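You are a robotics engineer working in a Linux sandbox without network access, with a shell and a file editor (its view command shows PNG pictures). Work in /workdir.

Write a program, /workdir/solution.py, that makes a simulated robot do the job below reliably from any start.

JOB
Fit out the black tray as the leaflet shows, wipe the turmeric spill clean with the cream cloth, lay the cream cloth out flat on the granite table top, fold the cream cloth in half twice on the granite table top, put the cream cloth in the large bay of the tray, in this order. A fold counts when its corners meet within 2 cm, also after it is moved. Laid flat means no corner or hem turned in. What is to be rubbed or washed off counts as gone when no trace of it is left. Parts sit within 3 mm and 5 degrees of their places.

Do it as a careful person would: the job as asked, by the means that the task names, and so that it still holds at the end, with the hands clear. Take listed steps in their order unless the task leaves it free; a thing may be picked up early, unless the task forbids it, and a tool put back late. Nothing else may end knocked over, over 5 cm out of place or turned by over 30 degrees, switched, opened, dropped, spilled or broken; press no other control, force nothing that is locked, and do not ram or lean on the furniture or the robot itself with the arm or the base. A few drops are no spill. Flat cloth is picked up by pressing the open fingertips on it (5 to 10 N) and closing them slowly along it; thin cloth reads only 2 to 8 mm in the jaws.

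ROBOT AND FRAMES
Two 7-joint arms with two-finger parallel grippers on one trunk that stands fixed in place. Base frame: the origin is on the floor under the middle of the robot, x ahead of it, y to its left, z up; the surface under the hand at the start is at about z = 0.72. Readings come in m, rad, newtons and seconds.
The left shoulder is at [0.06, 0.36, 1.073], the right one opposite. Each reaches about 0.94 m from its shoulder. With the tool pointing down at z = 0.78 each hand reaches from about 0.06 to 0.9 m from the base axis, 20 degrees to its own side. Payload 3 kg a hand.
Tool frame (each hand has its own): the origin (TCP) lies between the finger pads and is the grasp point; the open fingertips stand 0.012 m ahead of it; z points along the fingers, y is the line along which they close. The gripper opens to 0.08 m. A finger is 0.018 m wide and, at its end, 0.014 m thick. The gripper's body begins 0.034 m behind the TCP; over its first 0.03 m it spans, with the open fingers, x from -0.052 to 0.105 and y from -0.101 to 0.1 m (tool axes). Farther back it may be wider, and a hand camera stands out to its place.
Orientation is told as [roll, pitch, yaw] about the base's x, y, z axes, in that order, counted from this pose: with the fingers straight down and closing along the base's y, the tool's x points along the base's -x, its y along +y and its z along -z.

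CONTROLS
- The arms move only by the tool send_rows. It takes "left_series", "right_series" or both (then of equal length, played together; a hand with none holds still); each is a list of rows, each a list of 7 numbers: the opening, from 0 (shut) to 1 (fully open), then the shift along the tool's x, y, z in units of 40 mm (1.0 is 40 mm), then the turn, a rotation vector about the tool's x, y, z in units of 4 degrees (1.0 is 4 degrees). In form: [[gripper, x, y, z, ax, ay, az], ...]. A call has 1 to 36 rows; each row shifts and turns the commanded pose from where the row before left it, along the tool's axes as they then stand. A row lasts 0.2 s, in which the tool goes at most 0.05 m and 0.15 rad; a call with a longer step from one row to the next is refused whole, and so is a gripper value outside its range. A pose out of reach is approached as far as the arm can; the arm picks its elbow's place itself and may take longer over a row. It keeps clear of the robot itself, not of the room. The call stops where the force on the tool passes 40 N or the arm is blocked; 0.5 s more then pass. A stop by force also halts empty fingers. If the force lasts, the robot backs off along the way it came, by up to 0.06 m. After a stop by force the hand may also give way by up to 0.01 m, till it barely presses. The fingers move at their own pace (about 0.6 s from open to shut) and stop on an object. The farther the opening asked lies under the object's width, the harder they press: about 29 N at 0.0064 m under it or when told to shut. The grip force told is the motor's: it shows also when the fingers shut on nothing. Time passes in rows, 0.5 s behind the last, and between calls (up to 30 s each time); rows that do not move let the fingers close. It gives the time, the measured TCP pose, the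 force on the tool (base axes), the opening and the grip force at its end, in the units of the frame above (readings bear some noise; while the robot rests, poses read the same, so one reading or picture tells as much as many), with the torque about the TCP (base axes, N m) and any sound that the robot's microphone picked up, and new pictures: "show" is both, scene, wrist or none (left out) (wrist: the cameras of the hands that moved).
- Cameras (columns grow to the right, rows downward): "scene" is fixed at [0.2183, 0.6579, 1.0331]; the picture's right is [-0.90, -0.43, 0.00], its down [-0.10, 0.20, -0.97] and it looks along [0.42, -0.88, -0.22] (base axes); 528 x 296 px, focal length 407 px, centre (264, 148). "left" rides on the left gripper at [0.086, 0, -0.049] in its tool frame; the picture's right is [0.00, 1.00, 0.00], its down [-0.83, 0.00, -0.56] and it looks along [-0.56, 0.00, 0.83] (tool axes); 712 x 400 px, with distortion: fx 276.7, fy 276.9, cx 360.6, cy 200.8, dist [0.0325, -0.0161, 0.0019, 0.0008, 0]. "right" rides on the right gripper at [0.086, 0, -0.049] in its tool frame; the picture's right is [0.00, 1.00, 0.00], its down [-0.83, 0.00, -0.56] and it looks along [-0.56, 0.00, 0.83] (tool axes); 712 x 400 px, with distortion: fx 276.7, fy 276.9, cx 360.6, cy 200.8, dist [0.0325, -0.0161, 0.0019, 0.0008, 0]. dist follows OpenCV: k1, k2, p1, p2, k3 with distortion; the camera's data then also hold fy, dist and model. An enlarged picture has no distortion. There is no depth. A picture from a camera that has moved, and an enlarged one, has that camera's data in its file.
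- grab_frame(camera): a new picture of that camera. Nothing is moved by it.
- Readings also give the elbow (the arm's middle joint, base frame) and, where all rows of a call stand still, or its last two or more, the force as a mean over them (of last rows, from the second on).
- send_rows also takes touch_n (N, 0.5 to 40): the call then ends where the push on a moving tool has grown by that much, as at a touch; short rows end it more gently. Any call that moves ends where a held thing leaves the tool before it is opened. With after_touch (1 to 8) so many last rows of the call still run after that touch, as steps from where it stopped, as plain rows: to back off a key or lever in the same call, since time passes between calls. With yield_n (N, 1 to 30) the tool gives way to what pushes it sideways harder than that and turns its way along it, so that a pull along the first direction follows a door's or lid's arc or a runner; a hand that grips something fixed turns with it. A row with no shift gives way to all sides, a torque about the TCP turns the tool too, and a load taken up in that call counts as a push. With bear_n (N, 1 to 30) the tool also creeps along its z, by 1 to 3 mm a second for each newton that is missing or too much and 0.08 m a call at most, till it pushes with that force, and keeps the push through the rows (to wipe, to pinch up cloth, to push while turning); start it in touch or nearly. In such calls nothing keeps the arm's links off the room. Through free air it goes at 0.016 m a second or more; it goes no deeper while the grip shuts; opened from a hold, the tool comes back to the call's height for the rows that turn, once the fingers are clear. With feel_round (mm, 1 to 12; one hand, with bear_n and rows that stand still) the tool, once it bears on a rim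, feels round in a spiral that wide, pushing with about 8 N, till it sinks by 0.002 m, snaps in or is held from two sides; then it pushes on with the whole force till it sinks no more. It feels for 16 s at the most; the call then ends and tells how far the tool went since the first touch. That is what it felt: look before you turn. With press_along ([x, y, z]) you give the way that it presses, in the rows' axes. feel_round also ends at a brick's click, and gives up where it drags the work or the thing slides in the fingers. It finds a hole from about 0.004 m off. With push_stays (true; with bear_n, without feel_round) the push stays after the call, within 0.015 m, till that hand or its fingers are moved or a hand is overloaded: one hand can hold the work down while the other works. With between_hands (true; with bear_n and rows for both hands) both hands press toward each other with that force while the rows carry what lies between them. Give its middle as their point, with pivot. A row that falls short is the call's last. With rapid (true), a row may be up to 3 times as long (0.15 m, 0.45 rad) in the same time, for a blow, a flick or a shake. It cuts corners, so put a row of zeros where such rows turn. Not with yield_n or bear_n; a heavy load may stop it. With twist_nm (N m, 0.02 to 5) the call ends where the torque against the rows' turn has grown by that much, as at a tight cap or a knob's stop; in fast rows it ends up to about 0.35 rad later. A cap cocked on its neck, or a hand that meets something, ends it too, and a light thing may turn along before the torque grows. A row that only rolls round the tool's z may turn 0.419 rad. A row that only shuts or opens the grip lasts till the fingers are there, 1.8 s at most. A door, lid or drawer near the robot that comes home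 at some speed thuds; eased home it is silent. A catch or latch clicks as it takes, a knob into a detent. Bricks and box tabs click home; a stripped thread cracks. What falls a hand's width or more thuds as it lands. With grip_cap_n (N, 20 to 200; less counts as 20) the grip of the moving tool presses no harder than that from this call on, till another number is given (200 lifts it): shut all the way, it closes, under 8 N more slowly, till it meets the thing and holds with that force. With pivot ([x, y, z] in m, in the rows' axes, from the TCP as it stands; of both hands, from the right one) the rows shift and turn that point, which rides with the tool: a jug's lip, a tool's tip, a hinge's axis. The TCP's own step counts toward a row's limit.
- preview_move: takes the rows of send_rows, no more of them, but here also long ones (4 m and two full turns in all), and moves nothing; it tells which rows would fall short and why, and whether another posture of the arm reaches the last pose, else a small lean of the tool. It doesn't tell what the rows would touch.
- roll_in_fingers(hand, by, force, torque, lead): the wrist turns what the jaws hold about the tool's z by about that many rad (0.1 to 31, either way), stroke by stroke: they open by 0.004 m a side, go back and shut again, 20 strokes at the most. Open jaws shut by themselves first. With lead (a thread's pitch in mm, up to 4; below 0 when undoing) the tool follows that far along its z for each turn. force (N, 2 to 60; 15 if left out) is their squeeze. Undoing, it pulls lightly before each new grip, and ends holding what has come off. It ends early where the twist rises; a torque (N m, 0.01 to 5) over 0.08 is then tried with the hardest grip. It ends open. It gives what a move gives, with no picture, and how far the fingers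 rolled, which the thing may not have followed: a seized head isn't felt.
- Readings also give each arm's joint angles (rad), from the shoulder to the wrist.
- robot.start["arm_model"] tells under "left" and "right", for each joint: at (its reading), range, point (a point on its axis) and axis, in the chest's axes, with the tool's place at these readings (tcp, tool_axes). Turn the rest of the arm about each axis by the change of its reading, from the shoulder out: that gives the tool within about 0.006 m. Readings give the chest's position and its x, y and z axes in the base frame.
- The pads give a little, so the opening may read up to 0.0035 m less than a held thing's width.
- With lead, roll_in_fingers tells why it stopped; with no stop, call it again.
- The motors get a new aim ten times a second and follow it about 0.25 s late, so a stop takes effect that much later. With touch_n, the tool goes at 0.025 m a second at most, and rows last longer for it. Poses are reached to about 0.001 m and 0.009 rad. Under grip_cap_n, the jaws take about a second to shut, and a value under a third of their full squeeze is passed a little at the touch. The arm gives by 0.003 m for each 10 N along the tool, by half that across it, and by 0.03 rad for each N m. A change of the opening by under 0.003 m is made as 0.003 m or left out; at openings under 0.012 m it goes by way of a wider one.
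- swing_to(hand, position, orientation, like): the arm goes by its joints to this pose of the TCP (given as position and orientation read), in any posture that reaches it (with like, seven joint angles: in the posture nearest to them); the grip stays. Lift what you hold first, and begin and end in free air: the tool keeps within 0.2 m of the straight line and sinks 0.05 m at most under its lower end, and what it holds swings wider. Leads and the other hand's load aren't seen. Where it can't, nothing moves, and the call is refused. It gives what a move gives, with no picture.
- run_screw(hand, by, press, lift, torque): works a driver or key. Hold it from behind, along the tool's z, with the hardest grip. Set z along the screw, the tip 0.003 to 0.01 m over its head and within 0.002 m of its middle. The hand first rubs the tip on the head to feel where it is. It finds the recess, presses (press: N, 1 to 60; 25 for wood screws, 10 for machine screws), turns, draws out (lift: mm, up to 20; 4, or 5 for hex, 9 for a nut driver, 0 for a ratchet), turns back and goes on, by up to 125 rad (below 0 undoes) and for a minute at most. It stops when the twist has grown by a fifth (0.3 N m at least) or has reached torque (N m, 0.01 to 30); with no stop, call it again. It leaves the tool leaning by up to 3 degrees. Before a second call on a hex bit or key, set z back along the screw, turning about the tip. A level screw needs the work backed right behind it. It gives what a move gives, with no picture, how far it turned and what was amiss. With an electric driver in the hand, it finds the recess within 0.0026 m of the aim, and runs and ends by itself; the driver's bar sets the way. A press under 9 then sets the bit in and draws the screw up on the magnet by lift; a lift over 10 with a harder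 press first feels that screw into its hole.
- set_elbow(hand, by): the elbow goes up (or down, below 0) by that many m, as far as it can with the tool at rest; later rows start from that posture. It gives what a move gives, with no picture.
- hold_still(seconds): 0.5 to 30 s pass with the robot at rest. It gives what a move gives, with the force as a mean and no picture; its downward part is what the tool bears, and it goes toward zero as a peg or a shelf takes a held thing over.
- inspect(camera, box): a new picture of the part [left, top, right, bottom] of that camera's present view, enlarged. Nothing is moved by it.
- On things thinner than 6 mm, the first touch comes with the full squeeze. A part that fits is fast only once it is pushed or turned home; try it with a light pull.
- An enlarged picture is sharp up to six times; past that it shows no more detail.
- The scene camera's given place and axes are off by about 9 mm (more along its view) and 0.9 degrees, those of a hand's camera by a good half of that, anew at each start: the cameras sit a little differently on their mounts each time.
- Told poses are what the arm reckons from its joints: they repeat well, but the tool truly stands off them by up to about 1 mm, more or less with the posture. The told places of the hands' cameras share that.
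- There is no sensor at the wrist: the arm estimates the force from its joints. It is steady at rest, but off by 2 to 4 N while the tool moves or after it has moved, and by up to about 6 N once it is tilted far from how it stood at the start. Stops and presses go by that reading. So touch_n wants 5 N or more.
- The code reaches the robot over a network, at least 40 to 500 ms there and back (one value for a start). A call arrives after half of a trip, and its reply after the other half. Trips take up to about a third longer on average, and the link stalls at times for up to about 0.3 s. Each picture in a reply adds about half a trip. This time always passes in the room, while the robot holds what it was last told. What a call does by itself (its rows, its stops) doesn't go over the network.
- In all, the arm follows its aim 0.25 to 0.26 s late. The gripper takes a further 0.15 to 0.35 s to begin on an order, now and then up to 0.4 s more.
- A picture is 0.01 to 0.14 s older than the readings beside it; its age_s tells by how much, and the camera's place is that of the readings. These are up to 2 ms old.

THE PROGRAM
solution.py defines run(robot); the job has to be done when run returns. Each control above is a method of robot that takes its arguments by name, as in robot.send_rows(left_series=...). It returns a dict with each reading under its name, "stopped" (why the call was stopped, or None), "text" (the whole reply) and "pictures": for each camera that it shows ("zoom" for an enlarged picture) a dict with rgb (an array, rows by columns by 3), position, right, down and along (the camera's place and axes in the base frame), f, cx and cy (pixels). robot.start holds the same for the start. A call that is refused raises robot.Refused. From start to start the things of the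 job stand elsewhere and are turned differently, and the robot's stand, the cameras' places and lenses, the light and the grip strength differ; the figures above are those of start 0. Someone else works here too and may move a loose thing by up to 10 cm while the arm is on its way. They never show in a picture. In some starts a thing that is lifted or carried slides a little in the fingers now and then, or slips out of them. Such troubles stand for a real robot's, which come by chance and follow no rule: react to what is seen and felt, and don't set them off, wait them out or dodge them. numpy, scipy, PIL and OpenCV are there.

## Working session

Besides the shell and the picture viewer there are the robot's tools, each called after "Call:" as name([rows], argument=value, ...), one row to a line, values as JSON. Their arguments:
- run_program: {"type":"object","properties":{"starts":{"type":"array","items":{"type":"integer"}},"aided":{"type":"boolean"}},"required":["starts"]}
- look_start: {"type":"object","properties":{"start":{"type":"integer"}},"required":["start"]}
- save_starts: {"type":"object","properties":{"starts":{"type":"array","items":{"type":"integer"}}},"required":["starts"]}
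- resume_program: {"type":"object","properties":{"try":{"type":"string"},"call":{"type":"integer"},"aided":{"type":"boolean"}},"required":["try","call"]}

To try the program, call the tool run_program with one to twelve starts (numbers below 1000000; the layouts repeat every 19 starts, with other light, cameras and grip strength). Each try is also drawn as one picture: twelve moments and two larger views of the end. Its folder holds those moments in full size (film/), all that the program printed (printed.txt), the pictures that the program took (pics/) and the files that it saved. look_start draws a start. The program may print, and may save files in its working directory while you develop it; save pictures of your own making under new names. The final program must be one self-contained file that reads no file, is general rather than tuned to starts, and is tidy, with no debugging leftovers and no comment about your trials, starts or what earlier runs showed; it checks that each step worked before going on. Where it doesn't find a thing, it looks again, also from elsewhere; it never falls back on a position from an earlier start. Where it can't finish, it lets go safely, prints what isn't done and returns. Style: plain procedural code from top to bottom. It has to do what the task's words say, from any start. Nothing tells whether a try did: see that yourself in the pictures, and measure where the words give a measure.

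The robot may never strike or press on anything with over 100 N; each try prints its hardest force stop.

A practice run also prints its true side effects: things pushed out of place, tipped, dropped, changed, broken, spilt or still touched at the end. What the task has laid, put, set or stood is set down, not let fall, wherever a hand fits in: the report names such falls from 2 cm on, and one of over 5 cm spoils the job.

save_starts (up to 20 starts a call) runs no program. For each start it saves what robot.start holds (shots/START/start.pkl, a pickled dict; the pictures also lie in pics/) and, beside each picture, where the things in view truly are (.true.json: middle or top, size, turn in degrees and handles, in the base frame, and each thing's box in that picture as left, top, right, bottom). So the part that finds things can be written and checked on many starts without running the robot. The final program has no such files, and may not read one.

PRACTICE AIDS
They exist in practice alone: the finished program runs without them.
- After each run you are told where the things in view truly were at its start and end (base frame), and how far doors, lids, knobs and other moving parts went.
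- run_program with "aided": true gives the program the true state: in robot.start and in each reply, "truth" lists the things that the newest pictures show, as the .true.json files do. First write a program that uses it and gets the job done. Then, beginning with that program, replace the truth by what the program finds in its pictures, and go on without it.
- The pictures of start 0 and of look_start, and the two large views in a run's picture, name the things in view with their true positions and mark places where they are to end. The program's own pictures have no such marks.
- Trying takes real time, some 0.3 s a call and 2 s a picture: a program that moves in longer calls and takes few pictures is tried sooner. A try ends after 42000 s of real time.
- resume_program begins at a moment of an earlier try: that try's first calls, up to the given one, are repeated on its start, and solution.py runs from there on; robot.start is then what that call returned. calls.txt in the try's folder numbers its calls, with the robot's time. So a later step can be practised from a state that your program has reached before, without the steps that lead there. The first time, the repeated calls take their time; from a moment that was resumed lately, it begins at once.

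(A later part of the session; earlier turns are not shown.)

```bash
cd /workdir && cat src/30_parts.py src/40_see.py
```

```text
# ---------------------------------------------------------------- looking round

def rest_pose(hand):
    return np.array([0.38, 0.44 * SIDE[hand], TABLE + 0.27]), tool()


def park(*hands):
    away = [hand for hand in hands if np.linalg.norm(pose(hand)[0] - rest_pose(hand)[0]) > 0.02]
    for hand in away:
        rise(hand, TRAVEL)
    if away:
        follow({hand: [rest_pose(hand)] for hand in away})


def travel(goals):
    """Lift the hands off the cloth, take some of them to new poses and park the other."""
    low = {hand: [(at(pose(hand)[0], HOVER), pose(hand)[1])]
           for hand in HANDS if pose(hand)[0][2] < HOVER - 0.01}
    if low:
        follow(low, speed=0.12)
    goals = {hand: goals.get(hand, rest_pose(hand)) for hand in HANDS}
    return follow({hand: [goal] for hand, goal in goals.items()}, speed=0.24, settle=1)


def look_from(hand, position, axes):
    """Bring a hand's camera somewhere, keeping high on the way, and take a picture."""
    rise(hand, min(position[2], TRAVEL))
    move(hand, position, axes, settle=1)
    return look(hand)


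def survey():
    """Views over the whole table, taken one by one for as long as more are asked for."""
    for hand, x, y, lean in (("right", 0.46, -0.2, -0.15), ("left", 0.46, 0.2, -0.15),
                             ("right", 0.5, -0.05, 0.4), ("right", 0.6, -0.35, 0.2),
                             ("left", 0.55, 0.3, 0.4)):
        park(OTHER[hand])
        yield look_from(hand, (x, y, TABLE + 0.32), tool(0, lean))


def calibrate():
    """Learn how each hand camera sits from views of the granite, and find the leaflet."""
    stations = (((0.60, 0.20, 0.28), 0.0, 0.45), ((0.58, 0.36, 0.18), 1.5, 0.0),
                ((0.42, 0.19, 0.18), 2.7, 0.0), ((0.36, 0.36, 0.18), 0.5, 0.0),
                ((0.46, 0.20, 0.32), 0.0, -0.15))
    pictures = {hand: [] for hand in HANDS}
    for (x, y, height), inward, lean in stations:
        follow({hand: [(np.array([x, y * SIDE[hand], TABLE + height]),
                        tool(-inward * SIDE[hand], lean))] for hand in HANDS},
               settle=2, show="wrist")
        for hand in HANDS:
            pictures[hand].insert(0, state["reading"]["pictures"][hand])
    views = []
    for hand in HANDS:
        state["mount"][hand], state["grey"][hand] = fit_mount(pictures[hand], (0.5, 0.22 * SIDE[hand]))
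        log("mount", state["mount"][hand], state["grey"][hand])
        views.append(hand_view(hand, pictures[hand][0]))
    more = survey()
    while (leaflet := find_leaflet(views)) is None:
        views.append(next(more, None))
        if views[-1] is None:
            raise RuntimeError("the leaflet was not found")
    state["leaflet"] = leaflet
    log("leaflet", leaflet[0])
    for view in views:
        note_things(view)
    note_cloth(views)


def note_things(view):
    """Remember where a view shows the parts that are still loose, and an unknown tray."""
    state["tray"] = state["tray"] or find_tray(view)
    for name in set(PARTS) - state["seated"]:
        seat = state["tray"] and seat_of(name)
        frame = seat and find_part(view, name, seat[0][2])
        if frame is None or np.linalg.norm(frame[0] - seat[0]) > 0.03:
            frame = find_part(view, name)
        state["parts"][name] = frame or state["parts"].get(name)


def locate_tray(close=True):
    """Measure the tray, from close above its small bay or from high above all of it, after a
    search if it is not there. What was known is kept if it agrees. Gives the view."""
    lookout, lean, play = ((0.135, 0.005, 0.12), 0.0, 0.002) if close else ((0, 0, 0.24), 0.3, 0.005)
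    views = survey()
    park("left")
    while True:
        tray = state["tray"]
        if tray is not None:
            over = placed(tray, lookout)
            yaw = easy_yaw("right", over, heading(tray[1][:, 0]))
            view = look_from("right", over, tool(yaw, lean))
            rim = fit_rim(view, tray)
            if rim is not None:
                finer = (refine_tray(view, rim), tray_by_rack(view, rim)) if close else ()
                state["tray"] = next(frame for frame in (*finer, tray, rim) if frame and
                                     abs(placed(frame, PINS) - placed(rim, PINS)).max() < play)
                return view
            state["tray"] = None
        view = next(views, None)
        if view is None:
            raise RuntimeError("the tray was not found")
        note_things(view)


def locate_part(name):
    """Where a part was last seen; it is searched for if that is not known."""
    views = survey()
    while state["parts"].get(name) is None:
        view = next(views, None)
        if view is None:
            raise RuntimeError(f"the {name} was not found standing upright")
        note_things(view)
    return state["parts"][name]


# ---------------------------------------------------------------- fitting out the tray

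RELAY_AREA = make_grid((0.5, 0.0), (0.22, 0.25), 0.004)


def hand_outline(width):
    """Points on the outside of a hand with its jaws so far apart, in tool axes."""
    fingers = [(x, side * (width / 2 + y), z) for x in (-0.009, 0, 0.009) for side in (1, -1)
               for y, z in ((0, TIP), (0.014, TIP), (0.016, -0.01), (0.027, -0.028))]
    body = [(x, y, -0.035) for x in (-0.03, 0.03) for y in np.linspace(-0.101, 0.101, 9)]
    camera = [(0.105, y, -0.035) for y in (-0.025, 0.025)]
    return np.array(fingers + body + camera)


def plan_grasp(name, frame):
    """The plainest grasp that is in reach and clear of the part's neighbours."""
    size, depth = PARTS[name]["size"], PARTS[name]["depth"]
    top = placed(frame, size[2] * UP)
    yaws = heading(frame[1][:, 0]) + np.arange(0, 2 * np.pi, np.pi / (12 if name == "tub" else 1))
    options = []
    for lean, roll in ((0, 0), (0.25, 0), (-0.25, 0), (0.5, 0), (-0.5, 0),
                       (0, 0.15), (0, -0.15), (0, 0.3), (0, -0.3)):
        for hand in HANDS:
            for yaw in yaws:
                axes = tool(yaw, lean) @ Rotation.from_euler("x", roll).as_matrix()
                direct = hand == "right" and lean == roll == 0
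                sunk = depth if direct else min(0.014 + 0.02 * abs(roll), size[2] - 0.045 * abs(roll))
                position = top + (TIP - sunk) * UP
                if not all(reachable(hand, position + lift * UP, axes) for lift in (0, 0.07)):
                    continue
                for width in (size[1] + 0.018, size[1] + 0.008):
                    points = placed((position, axes), hand_outline(width))
                    gap = min([leaflet_gap(points).min()]
                              + [box_gap(other, PARTS[n]["size"], points).min()
                                 for n, other in state["parts"].items() if n != name and other])
                    cost = (2 * (not direct) + 2 * abs(lean) + 8 * abs(roll) - 10 * width
                            + 0.2 * abs(wrist_twist(hand, position, yaw))
                            + 2000 * max(0, 0.004 - gap))
                    options.append({"cost": cost, "hand": hand, "position": position, "axes": axes,
                                    "width": width, "direct": direct, "roll": roll, "gap": gap})
    best = min(options, key=lambda option: option["cost"], default=None)
    if best is None or best["gap"] < -0.008:
        raise RuntimeError(f"the {name} lies where no hand can take it")
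    return best


def pick_part(name):
    """Take hold of a part. Gives the grasp, or None where the part was not as expected."""
    frame, bare = locate_part(name), None
    for _ in range(4):
        grasp = plan_grasp(name, frame)
        hand = grasp["hand"]
        if bare is None and not grasp["direct"]:
            bare = map_bare_granite()
        log("grasp", name, {k: v for k, v in grasp.items() if k != "axes"}, tool_yaw(grasp["axes"]))
        park(OTHER[hand])
        state["grip"][hand] = JAW
        over = grasp["position"] + 0.06 * UP
        if np.linalg.norm(pose(hand)[0] - over) > 0.05:
            rise(hand, TRAVEL)
            move(hand, at(over, TRAVEL), grasp["axes"])
        view = look_from(hand, over, grasp["axes"])
        state["parts"][name] = None
        note_things(view)
        before, frame = frame, state["parts"][name]
        if frame is None:
            return None
        turn = 0 if name == "tub" else wrap(heading(frame[1][:, 0]) - heading(before[1][:, 0]), np.pi)
        if np.linalg.norm(frame[0] - before[0]) < 0.012 and abs(turn) < 0.15:
            break
    else:
        return None
    position, axes = grasp["position"] + frame[0] - before[0], spin(turn) @ grasp["axes"]
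    state["grip"][hand] = grasp["width"]
    move(hand, position + 0.028 * UP, axes, settle=1)
    move(hand, position, axes, speed=0.03, touch_n=10)
    landed = pose(hand)[0][2] < position[2] + 0.004
    if landed:
        set_jaws([hand], 0.0, rows=1, grip_cap_n=25)
        state["reading"] = state["robot"].hold_still(seconds=0.5)
    state["parts"][name] = None
    if not (landed and holds_part(hand, name)):
        let_go(hand)
        return None
    position, axes = pose(hand)
    upright = axes.T @ spin(tool_yaw(axes))
    upright = Rotation.from_euler("x", grasp["roll"]).as_matrix() @ upright
    top = within((position, axes), placed(frame, PARTS[name]["size"][2] * UP)) * [1, 0, 1]
    return {**grasp, "bare": bare, "held": (top - upright[:, 2] * PARTS[name]["size"][2], upright)}


def holds_part(hand, name):
    return -0.014 < opening(hand) - PARTS[name]["size"][1] < 0.005


def let_go(hand, width=JAW):
    set_jaws([hand], width, rows=1)
    move(hand, pose(hand)[0] + 0.03 * UP, speed=0.06)


def measure_hold(hand, name, held, view):
    """How a part sits in the fingers now, as a frame in tool axes; None if it is not there."""
    hand_frame = pose(hand)
    frame = placed(hand_frame, held[0]), hand_frame[1] @ held[1]
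    near = silhouette(view, placed(frame, standing_box(PARTS[name]["size"])))
    patches = [patch for patch in part_patches(view, name) if near[patch].mean() > 0.5]
    if not patches or not holds_part(hand, name):
        return None
    # Of the tub only the soap shows, which tells its depth in the fingers and little else.
    freedom = ((2e-4, 2e-4, 0.004, 1e-3, 1e-3, 1e-4) if name == "tub"
               else (0.006, 0.0005, 0.004, 0.005, 0.08, 0.01))
    for _ in range(2):
        frame, error, cut = fit_outline(view, np.any(patches, axis=0), name, frame, freedom)
    now = within(hand_frame, frame[0]), hand_frame[1].T @ frame[1]
    log("hold", name, held[0], now[0], Rotation.from_matrix(held[1].T @ now[1]).as_rotvec(), error, cut)
    return now if error < 0.0015 else held


def hand_pose_for(frame, held):
    """The pose of the hand that brings a held part to a frame."""
    axes = frame[1] @ held[1].T
    return frame[0] - axes @ held[0], axes


def carry(hand, name, held, goal):
    """Carry a part low over the table and round the leaflet, to just above a frame."""
    position, axes = pose(hand)
    start = placed((position, axes), held[0])
    lane = min(start[0], goal[0][0], state["leaflet"][0][0] - 0.11)
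    route = np.array([start, (lane, start[1], 0), (lane, goal[0][1], 0), goal[0]])
    height = TABLE + 0.044
    tub = state["parts"].get("tub")
    if name != "tub":
        way = np.concatenate([np.linspace(a, b, 20) for a, b in zip(route, route[1:])])
        if tub is None or np.linalg.norm((way - tub[0])[:, :2], axis=1).min() < 0.095:
            height = TABLE + 0.06
    turns = [axes @ held[1]] * 2 + [goal[1]] * 2
    poses = [hand_pose_for((at(point, height), turn), held) for point, turn in zip(route, turns)]
    move(hand, *poses[0], speed=0.08)
    return holds_part(hand, name) and follow({hand: poses[1:]}, speed=0.15, settle=1)


def lower_part(hand, held, goal, clearance):
    """Lower a held part onto a frame till it touches; gives the height at which it stands."""
    position, axes = hand_pose_for(goal, held)
    for _ in range(2):
        move(hand, position + clearance * UP, axes, speed=0.08, settle=2)
    move(hand, position - 0.002 * UP, axes, speed=0.01, touch_n=7)
    return pose(hand)[0][2] - position[2]


def free_spot(bare):
    """A frame on bare granite where both hands reach well."""
    points = np.dstack([grid_points(RELAY_AREA), np.full(RELAY_AREA["shape"], TABLE)])
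    for name, frame in state["parts"].items():
        if frame is not None:
            bare = bare & (box_gap(frame, PARTS[name]["size"], points) > 0.005)
    space = ndimage.distance_transform_edt(np.pad(bare, 1))[1:-1, 1:-1] * RELAY_AREA["step"]
    cost = np.linalg.norm(points[..., :2] - (0.55, 0.0), axis=2) + 10 * np.maximum(0, 0.085 - space)
    return frame_on_table(points.reshape(-1, 3)[cost.argmin()], 0.0)


def map_bare_granite():
    park("left")
    rgb, seen = top_view(look_from("right", (0.36, 0.0, TABLE + 0.32), tool(0, 0.1)), RELAY_AREA)
    _, saturation, value = hsv_of(rgb)
    return seen & ~morph((saturation > 0.1) | (value < 0.6), cv2.MORPH_OPEN, 1)


def seat_of(name):
    return placed(state["tray"], PARTS[name]["seat"]), state["tray"][1] @ spin(np.pi / 2)


def part_is_seated(name, view, slack=0.0):
    seat = seat_of(name)
    frame = find_part(view, name, seat[0][2])
    if frame is None:
        return False
    turn = 0 if name == "tub" else wrap(heading(frame[1][:, 0]) - heading(seat[1][:, 0]), np.pi)
    log("seated", name, frame[0] - seat[0], np.degrees(turn))
    return (np.linalg.norm(frame[0] - seat[0]) < PARTS[name]["play"] + slack
            and abs(turn) < np.radians(3.5) + 10 * slack)


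def seat_part(name, held):
    """Bring the part in the right hand to its seat and let go of it there."""
    for last in (False, True):
        seat = seat_of(name)
        if abs(wrist_twist("right", seat[0], heading(seat[1][:, 0]))) > np.pi / 2:
            seat = seat[0], seat[1] @ spin(np.pi)
        carry("right", name, held, seat)
        view = look("right")
        held = measure_hold("right", name, held, view)
        if held is None:
            let_go("right")
            return False
        if last or tray_in_place(view):
            break
        locate_tray()
    standing = lower_part("right", held, seat, 0.006 if name == "scourer" else 0.016)
    log("standing", standing)
    if standing > 0.004 and name != "scourer":
        standing -= pose("right")[0][2]
        play({"right": [pose("right")] * 4}, bear_n=15, feel_round=4)
        standing += pose("right")[0][2]
    let_go("right", PARTS[name]["size"][1] + (0.003 if name == "rack" else 0.008))
    state["grip"]["right"] = JAW
    view = look_from("right", placed(seat, (PARTS[name]["size"][2] + 0.07) * UP),
                     tool(tool_yaw(pose("right")[1])))
    locate_tray(close=name != "scourer")    # from close by, the scourer hides the rim
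    return standing < 0.005 and part_is_seated(name, view)


def relay_part(name, grasp):
    """Set a part down where the right hand can take it squarely."""
    hand, spot = grasp["hand"], free_spot(grasp["bare"])
    if carry(hand, name, grasp["held"], spot):
        lower_part(hand, grasp["held"], spot, 0.012)
        state["parts"][name] = spot
    let_go(hand)


def fit_part(name):
    for _ in range(8):
        grasp = pick_part(name)
        if grasp is None:
            continue
        if not grasp["direct"]:
            relay_part(name, grasp)
        elif seat_part(name, grasp["held"]):
            state["seated"].add(name)
            state["parts"][name] = seat_of(name)
            return
    raise RuntimeError(f"the {name} would not sit in its place")


def fit_out_tray():
    locate_tray()
    for name in PARTS:
        fit_part(name)


# ---------------------------------------------------------------- seeing cloth, spill and edge

SHEET = np.array([0.354, 0.279])        # the cloth, laid out
CLOTH_TOP = TABLE + 0.003
MAP = make_grid((0.58, 0.05), (0.39, 0.81), 0.0015)
CORNER_SIGNS = np.array([[1, 1], [-1, 1], [-1, -1], [1, -1]])


def warmth(rgb):
    """Cream, red and turmeric are warm; the granite, its shadows and its glare are not."""
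    return rgb[..., 0] - rgb[..., 2]


def cloth_cells(view):
    """Which cells of the map a view shows as cloth, which as its red band, and which at all."""
    bare = {**view, "rgb": np.where(leaflet_shade(view, 0.004)[..., None], np.float32(1), view["rgb"])}
    rgb, seen = top_view(bare, MAP, CLOTH_TOP)
    red = coloured(rgb, "red") & seen
    rgb = blur(rgb, 0.8)
    warm = seen & (warmth(rgb) > 0.07 + 0.04 * rgb[..., 2])
    sure = morph(red | warm & (rgb[..., 2] > 1.35) & (warmth(rgb) > 0.19), cv2.MORPH_OPEN, 1)
    return warm & morph(sure, cv2.MORPH_DILATE, 5), red, seen


def largest_sheet(cells):
    """The largest patch of cloth, with its black stripes filled in."""
    patches = blobs(morph(morph(cells, cv2.MORPH_CLOSE, 10), cv2.MORPH_OPEN, 1), 2000)
    return ndimage.binary_fill_holes(patches[0]) if patches else None


def middle_of(cells):
    points = to_world(MAP, np.argwhere(cells))
    return (points.min(0) + points.max(0)) / 2


def note_cloth(views):
    mask = largest_sheet(np.any([cloth_cells(view)[0] for view in views], axis=0))
    state["cloth"] = None if mask is None else middle_of(mask)


def look_down_on(spot, height=0.32):
    """A picture from above a spot on the table, by the hand on that side."""
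    hand = "left" if spot[1] > 0.0 else "right"
    position, axes = at(spot, TABLE + height), tool(0, 0.3)
    position[0] = np.clip(position[0], 0.4, state["leaflet"][0][0] - 0.06)
    while not reachable(hand, position, axes) and position[0] > 0.4:
        position[:2] += 0.01 * unit(shoulder(hand)[:2] - position[:2])
    state["grip"][hand] = JAW
    travel({hand: (position, axes)})
    return look(hand)


def scan_cloth():
    """The cloth's outline, from as many views above it as it takes to see all of it."""
    places = [(0.55, 0.25), (0.55, -0.15), (0.5, 0.55), (0.7, 0.3), (0.55, -0.45)]
    spot, mask = state["cloth"], None
    found, red, seen = np.zeros((3, *MAP["shape"]), bool)
    for _ in range(5):
        news = cloth_cells(look_down_on(places.pop(0) if spot is None else spot))
        found, red, seen = [old | new & ~seen for old, new in zip((found, red, seen), news)]
        mask, spot = largest_sheet(found), None
        if mask is None:
            continue
        cuts = blobs(morph(mask, cv2.MORPH_DILATE, 3) & ~seen, 4)
        if not cuts:
            break
        spot = middle_of(cuts[0])
    if mask is None:
        raise RuntimeError("the cloth was not found")
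    state["cloth"] = middle_of(mask)
    return describe_cloth(mask, red)


def describe_cloth(mask, red):
    contour = max(cv2.findContours(mask.astype(np.uint8), cv2.RETR_EXTERNAL,
                                   cv2.CHAIN_APPROX_NONE)[0], key=len)
    inside, outside = (cv2.distanceTransform(cells.astype(np.uint8), cv2.DIST_L2, 5)
                       for cells in (mask, ~mask))
    return {"outline": to_world(MAP, contour[:, 0, ::-1]), "depth": (inside - outside) * MAP["step"],
            "centre": to_world(MAP, np.argwhere(mask).mean(0)),
            "red": to_world(MAP, np.argwhere(red & mask))}


def depth_in(cloth, points):
    """How far points lie inside the cloth's outline."""
    cells = to_cells(MAP, np.reshape(points, (-1, 2)))
    return ndimage.map_coordinates(cloth["depth"], cells.T, order=1, mode="nearest")


def cloth_in_place(cloth, hand):
    """Whether a hand that hovers over the cloth still sees it where it was."""
    view = look(hand)
    found, _, seen = cloth_cells(view)
    distance = np.linalg.norm(grid_points(MAP) - view["position"][:2], axis=2)
    slant = distance / (view["position"][2] - TABLE)
    gone = ~morph(found | ~seen, cv2.MORPH_DILATE, 8) & (cloth["depth"] > 0.002 + 0.004 * slant)
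    come = found & (cloth["depth"] < -0.01 - 0.025 * slant) & (cloth["depth"] > -0.11)
    log("unmoved", [int(np.sum(c & (slant < 2.2))) for c in (gone, come)])
    return np.sum((gone | come) & (slant < 2.2)) * MAP["step"] ** 2 < 0.0005


def outermost(points, way, band=0.002):
    """The middle of those points that reach farthest in a direction."""
    reach = points @ unit(way)
    return points[reach > reach.max() - band].mean(0) + 0.002 * unit(way)


def corners_of(cloth, yaw):
    """The outline's four corners, anticlockwise from the one ahead and to the left of a yaw."""
    return np.array([outermost(cloth["outline"], way) for way in CORNER_SIGNS @ spin(yaw)[:2, :2].T])


def spot_corner(hand, corner, way):
    """Where a hand's camera now shows a corner that lay about there and points that way."""
    points = to_world(MAP, np.argwhere(cloth_cells(look(hand))[0]))
    points = points[np.linalg.norm(points - corner, axis=1) < 0.045]
    return outermost(points, way) if len(points) > 50 else corner


def spot_hem(hand, corner):
    """The y at which a hand's camera shows the right-hand hem that runs ahead from a corner."""
    grid = make_grid(corner + (0.025, 0), (0.012, 0.04), 0.0005)
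    warm = warmth(top_view(look(hand), grid, CLOTH_TOP)[0]).mean(0)
    return to_world(grid, (0, np.sum(warm < (2 * warm[0] + warm[-1]) / 3)))[1]


def fit_sheet(cloth):
    """The yaw of the open sheet that best explains an outline, and where its corners would be."""
    best, most = None, -np.inf
    for yaw in np.radians(np.arange(0, 180, 1.5)):
        axes = spin(yaw)[:2, :2]
        outline, red = cloth["outline"][::2] @ axes, cloth["red"][::66] @ axes
        for signs in CORNER_SIGNS:
            centre = signs * (np.percentile(outline * signs, 97, axis=0) - SHEET / 2)
            outside = (abs(outline - centre) - SHEET / 2).max(1)
            score = (np.exp(-(outside / 0.012) ** 2).sum() - 3 * np.sum(outside > 0.025)
                     + np.sum(abs(red[:, 1] - centre[1]) < 0.035))
            if score > most:
                best, most = (yaw, (centre + CORNER_SIGNS * SHEET / 2) @ axes.T), score
    return best


def shortfall(cloth, corner):
    """How far the outline stays back from where a corner should be, and the way out to it."""
    ways = circle(1.0, count=120)[:, :2]
    gaps = ways @ corner - (cloth["outline"] @ ways.T).max(0)
    return gaps.max(), ways[gaps.argmax()]


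def bluntness(cloth, corner):
    """How far a corner falls short of the point where the hems beside it would meet."""
    first = np.linalg.norm(cloth["outline"] - corner, axis=1).argmin()
    outline = np.roll(cloth["outline"], -first, axis=0)
    normals, levels = [], []
    for half in np.array_split(outline, 2):
        hem = half[abs(np.linalg.norm(half - corner, axis=1) - 0.06) < 0.03]
        normals.append(np.linalg.svd(hem - hem.mean(0))[2][1])
        levels.append(normals[-1] @ hem.mean(0))
    return -depth_in(cloth, np.linalg.lstsq(np.array(normals), levels, rcond=None)[0])[0]


def folded_yaw(cloth):
    """The direction from a folded cloth's open side to the red band on its first crease."""
    angle = np.radians(cv2.minAreaRect(cloth["outline"].astype(np.float32))[2])
    to_red = cloth["red"].sum(0) - len(cloth["red"]) * cloth["centre"]
    return max(angle + np.arange(4) * np.pi / 2, key=lambda yaw: direction(yaw) @ to_red)


def find_stain(view, spot, half, faintest):
    """The points of bare table round a spot that are tinted with turmeric."""
    cloth = morph(morph(cloth_cells(view)[0], cv2.MORPH_CLOSE, 10), cv2.MORPH_DILATE, 10)
    points = np.dstack([grid_points(MAP), np.full(MAP["shape"], TABLE)])
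    tray = placed(state["tray"], standing_box(TRAY_SIZE * [1, 1, 2], 0.012))
    clear = view["clear"] & ~leaflet_shade(view, 0.015) & ~silhouette(view, tray)
    rgb, seen = sample({**view, "clear": clear}, points)
    bare = morph(seen, cv2.MORPH_ERODE, 3) & ~cloth & (abs(points[..., :2] - spot) < half).all(2)
    tint = blur(warmth(rgb) / np.maximum(rgb.mean(2), 1), 1.5)
    stained = bare & (tint > np.median(tint[bare]) + faintest)
    log("stain", stained.sum(), bare.sum(), np.percentile(tint[bare], [0, 1, 50, 99, 99.9, 100]))
    return points[morph(stained, cv2.MORPH_OPEN, 1)][:, :2]


def find_table_edge():
    """The y of the table's left edge: only the top looks the same from two places."""
    grid = make_grid((0.47, 0.65), (0.08, 0.3), 0.001)
    edge, speckles = 0.6, []
    for x, back in ((0.45, 0.12), (0.51, 0.05), (0.47, 0.05), (0.51, 0.02), (0.46, 0.03)):
        travel({"left": (np.array([x, edge - back, TABLE + 0.17]), tool(0, 0.3))})
        rgb, seen = top_view(look("left"), grid)
        ripple = np.gradient(blur(np.log(rgb.mean(2) + 0.01), 1), axis=0)
        speckles.append(ripple.clip(-0.02, 0.02) * seen)
        if len(speckles) > 1:
            a, b = speckles[-2:]
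            likeness = (a * b).sum(0) / np.sqrt((a * a).sum(0) * (b * b).sum(0) + 1e-12)
            best = np.percentile(likeness, 90)
            before, edge = edge, to_world(grid, (0, np.cumsum(likeness - 0.4 * best).argmax() + 1))[1]
            log("edge", edge, best)
            if len(speckles) > 2 and abs(edge - before) < 0.01 and best > 0.25:
                return edge
    raise RuntimeError("the table's edge was not found")
```

```bash
cd /workdir && cat src/50_cloth.py
```

```text
# ---------------------------------------------------------------- handling the cloth

STROKE = TABLE + TIP + 0.005            # TCP height at which the fingertips catch a flap


def room():
    """The x of the leaflet's front and the y of the tray's left side."""
    front = placed(state["leaflet"], [(0, side * LEAFLET_HALF, 0) for side in (1, -1)])
    return front[:, 0].min(), placed(state["tray"], standing_box(TRAY_SIZE))[:, 1].max()


def has_room(point):
    """Whether the hands can work all round a point on the table."""
    front, tray_side = room()
    return 0.42 < point[0] < front - 0.2 and tray_side + 0.2 < point[1] < 0.4


def press_margin(hand, points):
    """How well a hand can press on all of some points; below zero it cannot."""
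    spans = np.linalg.norm(np.array(points) - shoulder(hand)[:2], axis=1)
    return min(0.785 - spans.max(), 0.3 * (spans.min() - 0.33))


def best_hand(points):
    return max(HANDS, key=lambda hand: press_margin(hand, points))


def come_down(cloth, spots, height=TABLE + TIP + 0.006):
    """Lower hands to their spots (xy, axes, opening), unless the cloth has been moved."""
    for hand, (_, _, width) in spots.items():
        state["grip"][hand] = width
    if not travel({hand: (at(xy, HOVER), axes) for hand, (xy, axes, _) in spots.items()}):
        return False
    return cloth_in_place(cloth, next(iter(spots))) and follow(
        {hand: [(at(xy, height), axes)] for hand, (xy, axes, _) in spots.items()}, 0.08, settle=1)


def within_reach(hand, point):
    home = shoulder(hand)[:2]
    return home + (point - home) * min(1, 0.775 / np.linalg.norm(point - home))


def slide_cloth(cloth, route, width=0.06, force=8):
    """Press two fingertips on the cloth and take it along a route of (xy, turn so far)."""
    hand = best_hand([xy for xy, _ in route])
    bearing = heading((route[0][0] + route[-1][0]) / 2 - shoulder(hand)[:2])
    axes = tool(bearing - SIDE[hand] * np.pi / 4 - route[-1][1] / 2)
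    if not come_down(cloth, {hand: (route[0][0], axes, width)}):
        return False
    play({hand: [pose(hand)] * 5}, bear_n=force)
    height = pose(hand)[0][2]
    arrived = follow({hand: [(at(xy, height), spin(turn) @ axes) for xy, turn in route[1:]]},
                     speed=0.12, bear_n=force)
    state["cloth"] = pose(hand)[0][:2] + spin(route[-1][1])[:2, :2] @ (state["cloth"] - route[0][0])
    return arrived


def shift_cloth(cloth, mark, goal, turn):
    """Slide the cloth so that a mark on it comes to a goal, or as near as one hand can."""
    start = cloth["centre"]
    if depth_in(cloth, start)[0] < 0.045:
        start = to_world(MAP, np.unravel_index(cloth["depth"].argmax(), MAP["shape"]))
    start = np.maximum(start, (0, room()[1] + 0.06))
    end = goal + spin(turn)[:2, :2] @ (start - mark)
    if press_margin(best_hand([start, end]), [start, end]) < 0:
        end = np.array([0.55, 0.05])
    home = shoulder(best_hand([start, end]))[:2]
    halfway = (start + end) / 2 - home
    halfway *= max(1, min(0.46 / np.linalg.norm(halfway), 1 + 0.4 * np.linalg.norm(end - start)))
    width = np.clip(2 * depth_in(cloth, start)[0] - 0.05, 0.0, 0.06)
    slide_cloth(cloth, [(start, 0), (home + halfway, turn / 2), (end, turn)], width)


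def stroke_open(cloth, way, depth):
    """Sweep the fingertips outward under a turned-in corner."""
    fold = outermost(cloth["outline"], way, 0.012)
    start, end = fold - (depth + 0.005) * way, fold + 0.8 * depth * way
    hand = best_hand([start, end])
    yaw = easy_yaw(hand, fold, heading(way))
    if come_down(cloth, {hand: (start, tool(yaw), 0.004)}, STROKE):
        move(hand, at(end, STROKE), speed=0.12)
        state["cloth"] = state["cloth"] + 0.5 * depth * way


def bar(stations, speed=0.2, **options):
    """Move both hands as the ends of a bar, through stations (middle, z, way, span, lean)."""
    return follow({hand: [(at(middle + SIDE[hand] * span / 2 * left_of(direction(way)), z),
                           tipped(tool(way - SIDE[hand] * np.pi / 2), direction(way), lean))
                          for middle, z, way, span, lean in stations] for hand in HANDS},
                  speed, **options)


def bar_now():
    left, right = (pose(hand)[0][:2] for hand in HANDS)
    return (left + right) / 2, heading(left - right) - np.pi / 2, np.linalg.norm(left - right)


def swing_cloth(cloth, goal, turn):
    """Slide and turn the open cloth with both hands, which leaves no ripples in it."""
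    span, way = 0.22, -turn / 2
    spots = {hand: (cloth["centre"] + SIDE[hand] * span / 2 * left_of(direction(way)),
                    tool(way - SIDE[hand] * np.pi / 2), 0.04) for hand in HANDS}
    if (depth_in(cloth, [xy for xy, _, _ in spots.values()]).min() < 0.035
            or min(press_margin(hand, [spots[hand][0]]) for hand in HANDS) < 0):
        shift_cloth(cloth, cloth["centre"], goal, turn)
    elif come_down(cloth, spots):
        play({hand: [pose(hand)] * 5 for hand in HANDS}, bear_n=8)
        bar([(cloth["centre"] + share * (goal - cloth["centre"]), pose("left")[0][2],
              way + share * turn, span, 0) for share in np.arange(1, 7) / 6], speed=0.12, bear_n=8)
        state["cloth"] = goal


def pinch_up(cloth, spots, height=TABLE + TIP + 0.006):
    """Pinch up the cloth with some hands at their spots (xy, axes, opening); all or none."""
    if not come_down(cloth, spots, height):
        return False
    width = max(map(opening, spots))
    play({hand: [pose(hand)] * 6 for hand in spots}, bear_n=8, grip_cap_n=200)
    for _ in range(3):
        if set_jaws(spots, 0.0, rows=int(max(map(opening, spots)) / 0.006) + 2, bear_n=8):
            break
    log("WIDTH", *map(opening, spots))
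    if all(map(holds_cloth, spots)):
        follow({hand: [(pose(hand)[0] + 0.015 * UP, pose(hand)[1])] for hand in spots}, speed=0.06)
    log("WIDTH", *map(opening, spots))
    if all(map(holds_cloth, spots)):
        return True
    set_jaws(spots, width, rows=1)
    return False


def pinch_corners(cloth, left, right, inset, ahead, width):
    """Pinch up the cloth beside two corners, so far ahead of them."""
    across = unit(left - right)
    return pinch_up(cloth, {hand: (corner - SIDE[hand] * inset * across - ahead * left_of(across),
                                   tool(heading(-SIDE[hand] * across)), width)
                            for hand, corner in zip(HANDS, (left, right))})


def lay_down():
    """Set down whatever the hands still hold of the cloth, drawing it out as it sinks."""
    holding = [hand for hand in HANDS if holds_cloth(hand)]
    if holding:
        x, _, z = pose(holding[0])[0]
        step = np.array([np.clip(room()[0] - 0.16 - x, 0, z - STROKE), 0, STROKE + 0.02 - z])
        follow({hand: [(pose(hand)[0] + step, pose(hand)[1])] for hand in holding}, speed=0.15)
        state["cloth"] = pose(holding[0])[0][:2] - step[:2] / 2
    set_jaws(HANDS, 0.05, rows=1)


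def hang_and_drape():
    """Let the cloth hang open from both hands, then draw it out on the table, held hem first."""
    middle, way, span = bar_now()
    top = np.array([min(0.75, room()[0] - 0.08), middle[1]])
    stations = [(middle + 0.08 * direction(way), TABLE + 0.16, way, span, 0)]
    for back, height, lean in ((0.04, 0.36, 0), (0, 0.36, 0), (0.04, 0.325, 0), (0.12, 0.27, 0),
                               (0.31, 0.06, 0.5), (0.345, 0.04, 0.5), (0.345, 0.1, 0.25)):
        stations.append((top - (back, 0), TABLE + height, 0, span + 0.002, lean))
    if bar(stations[:3], settle=4) and bar(stations[3:-1], settle=1):
        set_jaws(HANDS, 0.05, rows=1)
        bar(stations[-1:], speed=0.12)
        state["cloth"] = top - (0.2, 0)
    else:
        lay_down()


# ---------------------------------------------------------------- wiping

def plan_wipe(cloth, low, high):
    """Where to press on the cloth and how to turn it, so that it stays clear of everything
    while that point goes over a box on the table."""
    front, tray_side = room()
    points = to_world(MAP, 7 * np.argwhere(cloth["depth"][::7, ::7] > 0.55 * cloth["depth"].max()))
    options = []
    for turn in np.linspace(-1.6, 1.6, 17):
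        reach = (cloth["outline"][::6] - points[:, None]) @ spin(turn)[:2, :2].T
        excess = np.c_[high[0] + reach[..., 0].max(1) - front + 0.02,
                       (0.29, tray_side + 0.02) - low - reach.min(1)]
        costs = (5 * excess.clip(0).sum(1) + np.linalg.norm(points - cloth["centre"], axis=1)
                 + 0.01 * abs(turn))
        options.append((costs.min(), points[costs.argmin()], turn))
    log("wipe plan", min(options, key=lambda option: option[0]), cloth["centre"], low, high)
    return min(options, key=lambda option: option[0])[1:]


def scrub(low, high):
    """Rub the cloth to and fro over a box on the table, then slide it off to the left."""
    xs = np.linspace(low[0], high[0], int((high[0] - low[0]) / 0.02) + 2)
    lanes = [np.array([x, y]) for x in xs for y in (high[1], low[1], high[1])]
    hand = "left" if press_margin("left", lanes) > 0 else best_hand(lanes)
    aside = within_reach(hand, np.array([0.56, high[1] + 0.17]))
    for _ in range(5):
        cloth = scan_cloth()
        press, turn = plan_wipe(cloth, low, high)
        if press_margin(hand, [press]) < 0:
            shift_cloth(cloth, press, (lanes[0] + aside) / 2, turn)
        elif slide_cloth(cloth, [(press, 0)] + [(xy, turn) for xy in lanes + [aside]], 0.03, 15):
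            return
    raise RuntimeError("the cloth could not be rubbed over the spill")


def wipe_spill():
    for spot in ((0.58, room()[1] + 0.22), (0.6, 0.25), (0.6, -0.25), (0.42, 0.0)):
        stain = find_stain(look_down_on(spot), spot, (0.2, 0.3), 0.12)
        if len(stain) > 100:
            break
    else:
        raise RuntimeError("the spill was not found")
    stain = stain[np.linalg.norm(stain - np.median(stain, axis=0), axis=1) < 0.12]
    spot, half = (stain.min(0) + stain.max(0)) / 2, np.ptp(stain, axis=0) / 2 + 0.04
    for _ in range(4):
        scrub(stain.min(0) - 0.015, stain.max(0) + 0.015)
        stain = find_stain(look_down_on(spot, 0.18), spot, half, 0.07)
        if not len(stain):
            return
    raise RuntimeError("traces of the spill are left")


# ---------------------------------------------------------------- laying the cloth flat

def work_place():
    """Where the open cloth can be turned right round."""
    front, tray_side = room()
    return np.array([min(0.585, front - 0.26), max(0.1, tray_side + 0.3)])


def lies_flat(cloth, yaw):
    """Whether the cloth shows sides of full length and four sharp corners."""
    corners = corners_of(cloth, yaw)
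    sides = np.linalg.norm(corners - np.roll(corners, -1, axis=0), axis=1)
    log("flat", np.round(1000 * (sides - np.tile(SHEET, 2))), (sides > 0.15).all() and np.round([1000 * bluntness(cloth, c) for c in corners]), corners.round(3).tolist())
    return ((sides > np.tile(SHEET, 2) - 0.018).all()
            and max(bluntness(cloth, corner) for corner in corners) < 0.0115)


def open_by_hem(cloth, yaw, ideal, may_stroke):
    """Take one step toward hanging the cloth by its best hem; tells which step it was."""
    front, tray_side = room()
    corners = corners_of(cloth, yaw)
    lacks = [shortfall(cloth, corner) for corner in ideal]
    turns = [wrap(np.pi / 2 - heading(ideal[i - 1] - ideal[i])) for i in range(4)]
    right = min(range(4), key=lambda i: max(lacks[i - 1][0], lacks[i][0], 0.02)
                + 0.04 * (i % 2) + 0.002 * abs(turns[i]))
    hem, turn = (ideal[right - 1] + ideal[right]) / 2, turns[right]
    goal = np.array([min(0.47, front - 0.375), max(0.04, tray_side + 0.24)])
    depth, way = max(lacks[right - 1], lacks[right], key=lambda lack: lack[0])
    wide_open = max(lack for lack, _ in lacks) < 0.1
    if depth > 0.035 and may_stroke and has_room(outermost(cloth["outline"], way, 0.012)):
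        stroke_open(cloth, way, min(depth + 0.01, 0.1))
        return "stroke"
    if abs(turn) > (0.35 if wide_open else 1.7):
        swing_cloth(cloth, work_place(), np.clip(turn, -1.75, 1.75))
    elif np.abs((hem - goal) * (1, 0.5)).max() > 0.025 or abs(turn) > 0.35:
        if wide_open:
            swing_cloth(cloth, goal + spin(turn)[:2, :2] @ (cloth["centre"] - hem), turn)
        else:
            shift_cloth(cloth, hem, goal, turn)
    elif pinch_corners(cloth, *spread_apart(corners[right - 1], corners[right]), 0.016, 0.028, 0.045):
        hang_and_drape()
        return "drape"
    return None


def spread_apart(left, right):
    """Two points, moved apart if need be so that there is room for both hands."""
    more = max(0, 0.16 - np.linalg.norm(left - right)) / 2 * unit(left - right)
    return left + more, right - more


def lay_flat():
    """Open the cloth out, its length across the robot's front; gives its outline."""
    strokes = 0
    for _ in range(24):
        cloth = scan_cloth()
        yaw, ideal = fit_sheet(cloth)
        turn = wrap(np.pi / 2 - yaw + 0.3, np.pi) - 0.3
        log("sheet", cloth["centre"], yaw, [round(shortfall(cloth, c)[0], 3) for c in ideal], strokes)
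        if not lies_flat(cloth, yaw):
            step = open_by_hem(cloth, yaw, ideal, strokes < 2)
            strokes = 0 if step == "drape" else strokes + (step == "stroke")
        elif np.abs((cloth["centre"] - work_place()) * (1, 0.6)).max() > 0.025 or abs(turn) > 0.18:
            swing_cloth(cloth, work_place(), turn)
        else:
            return cloth
    raise RuntimeError("the cloth would not lie flat")
```

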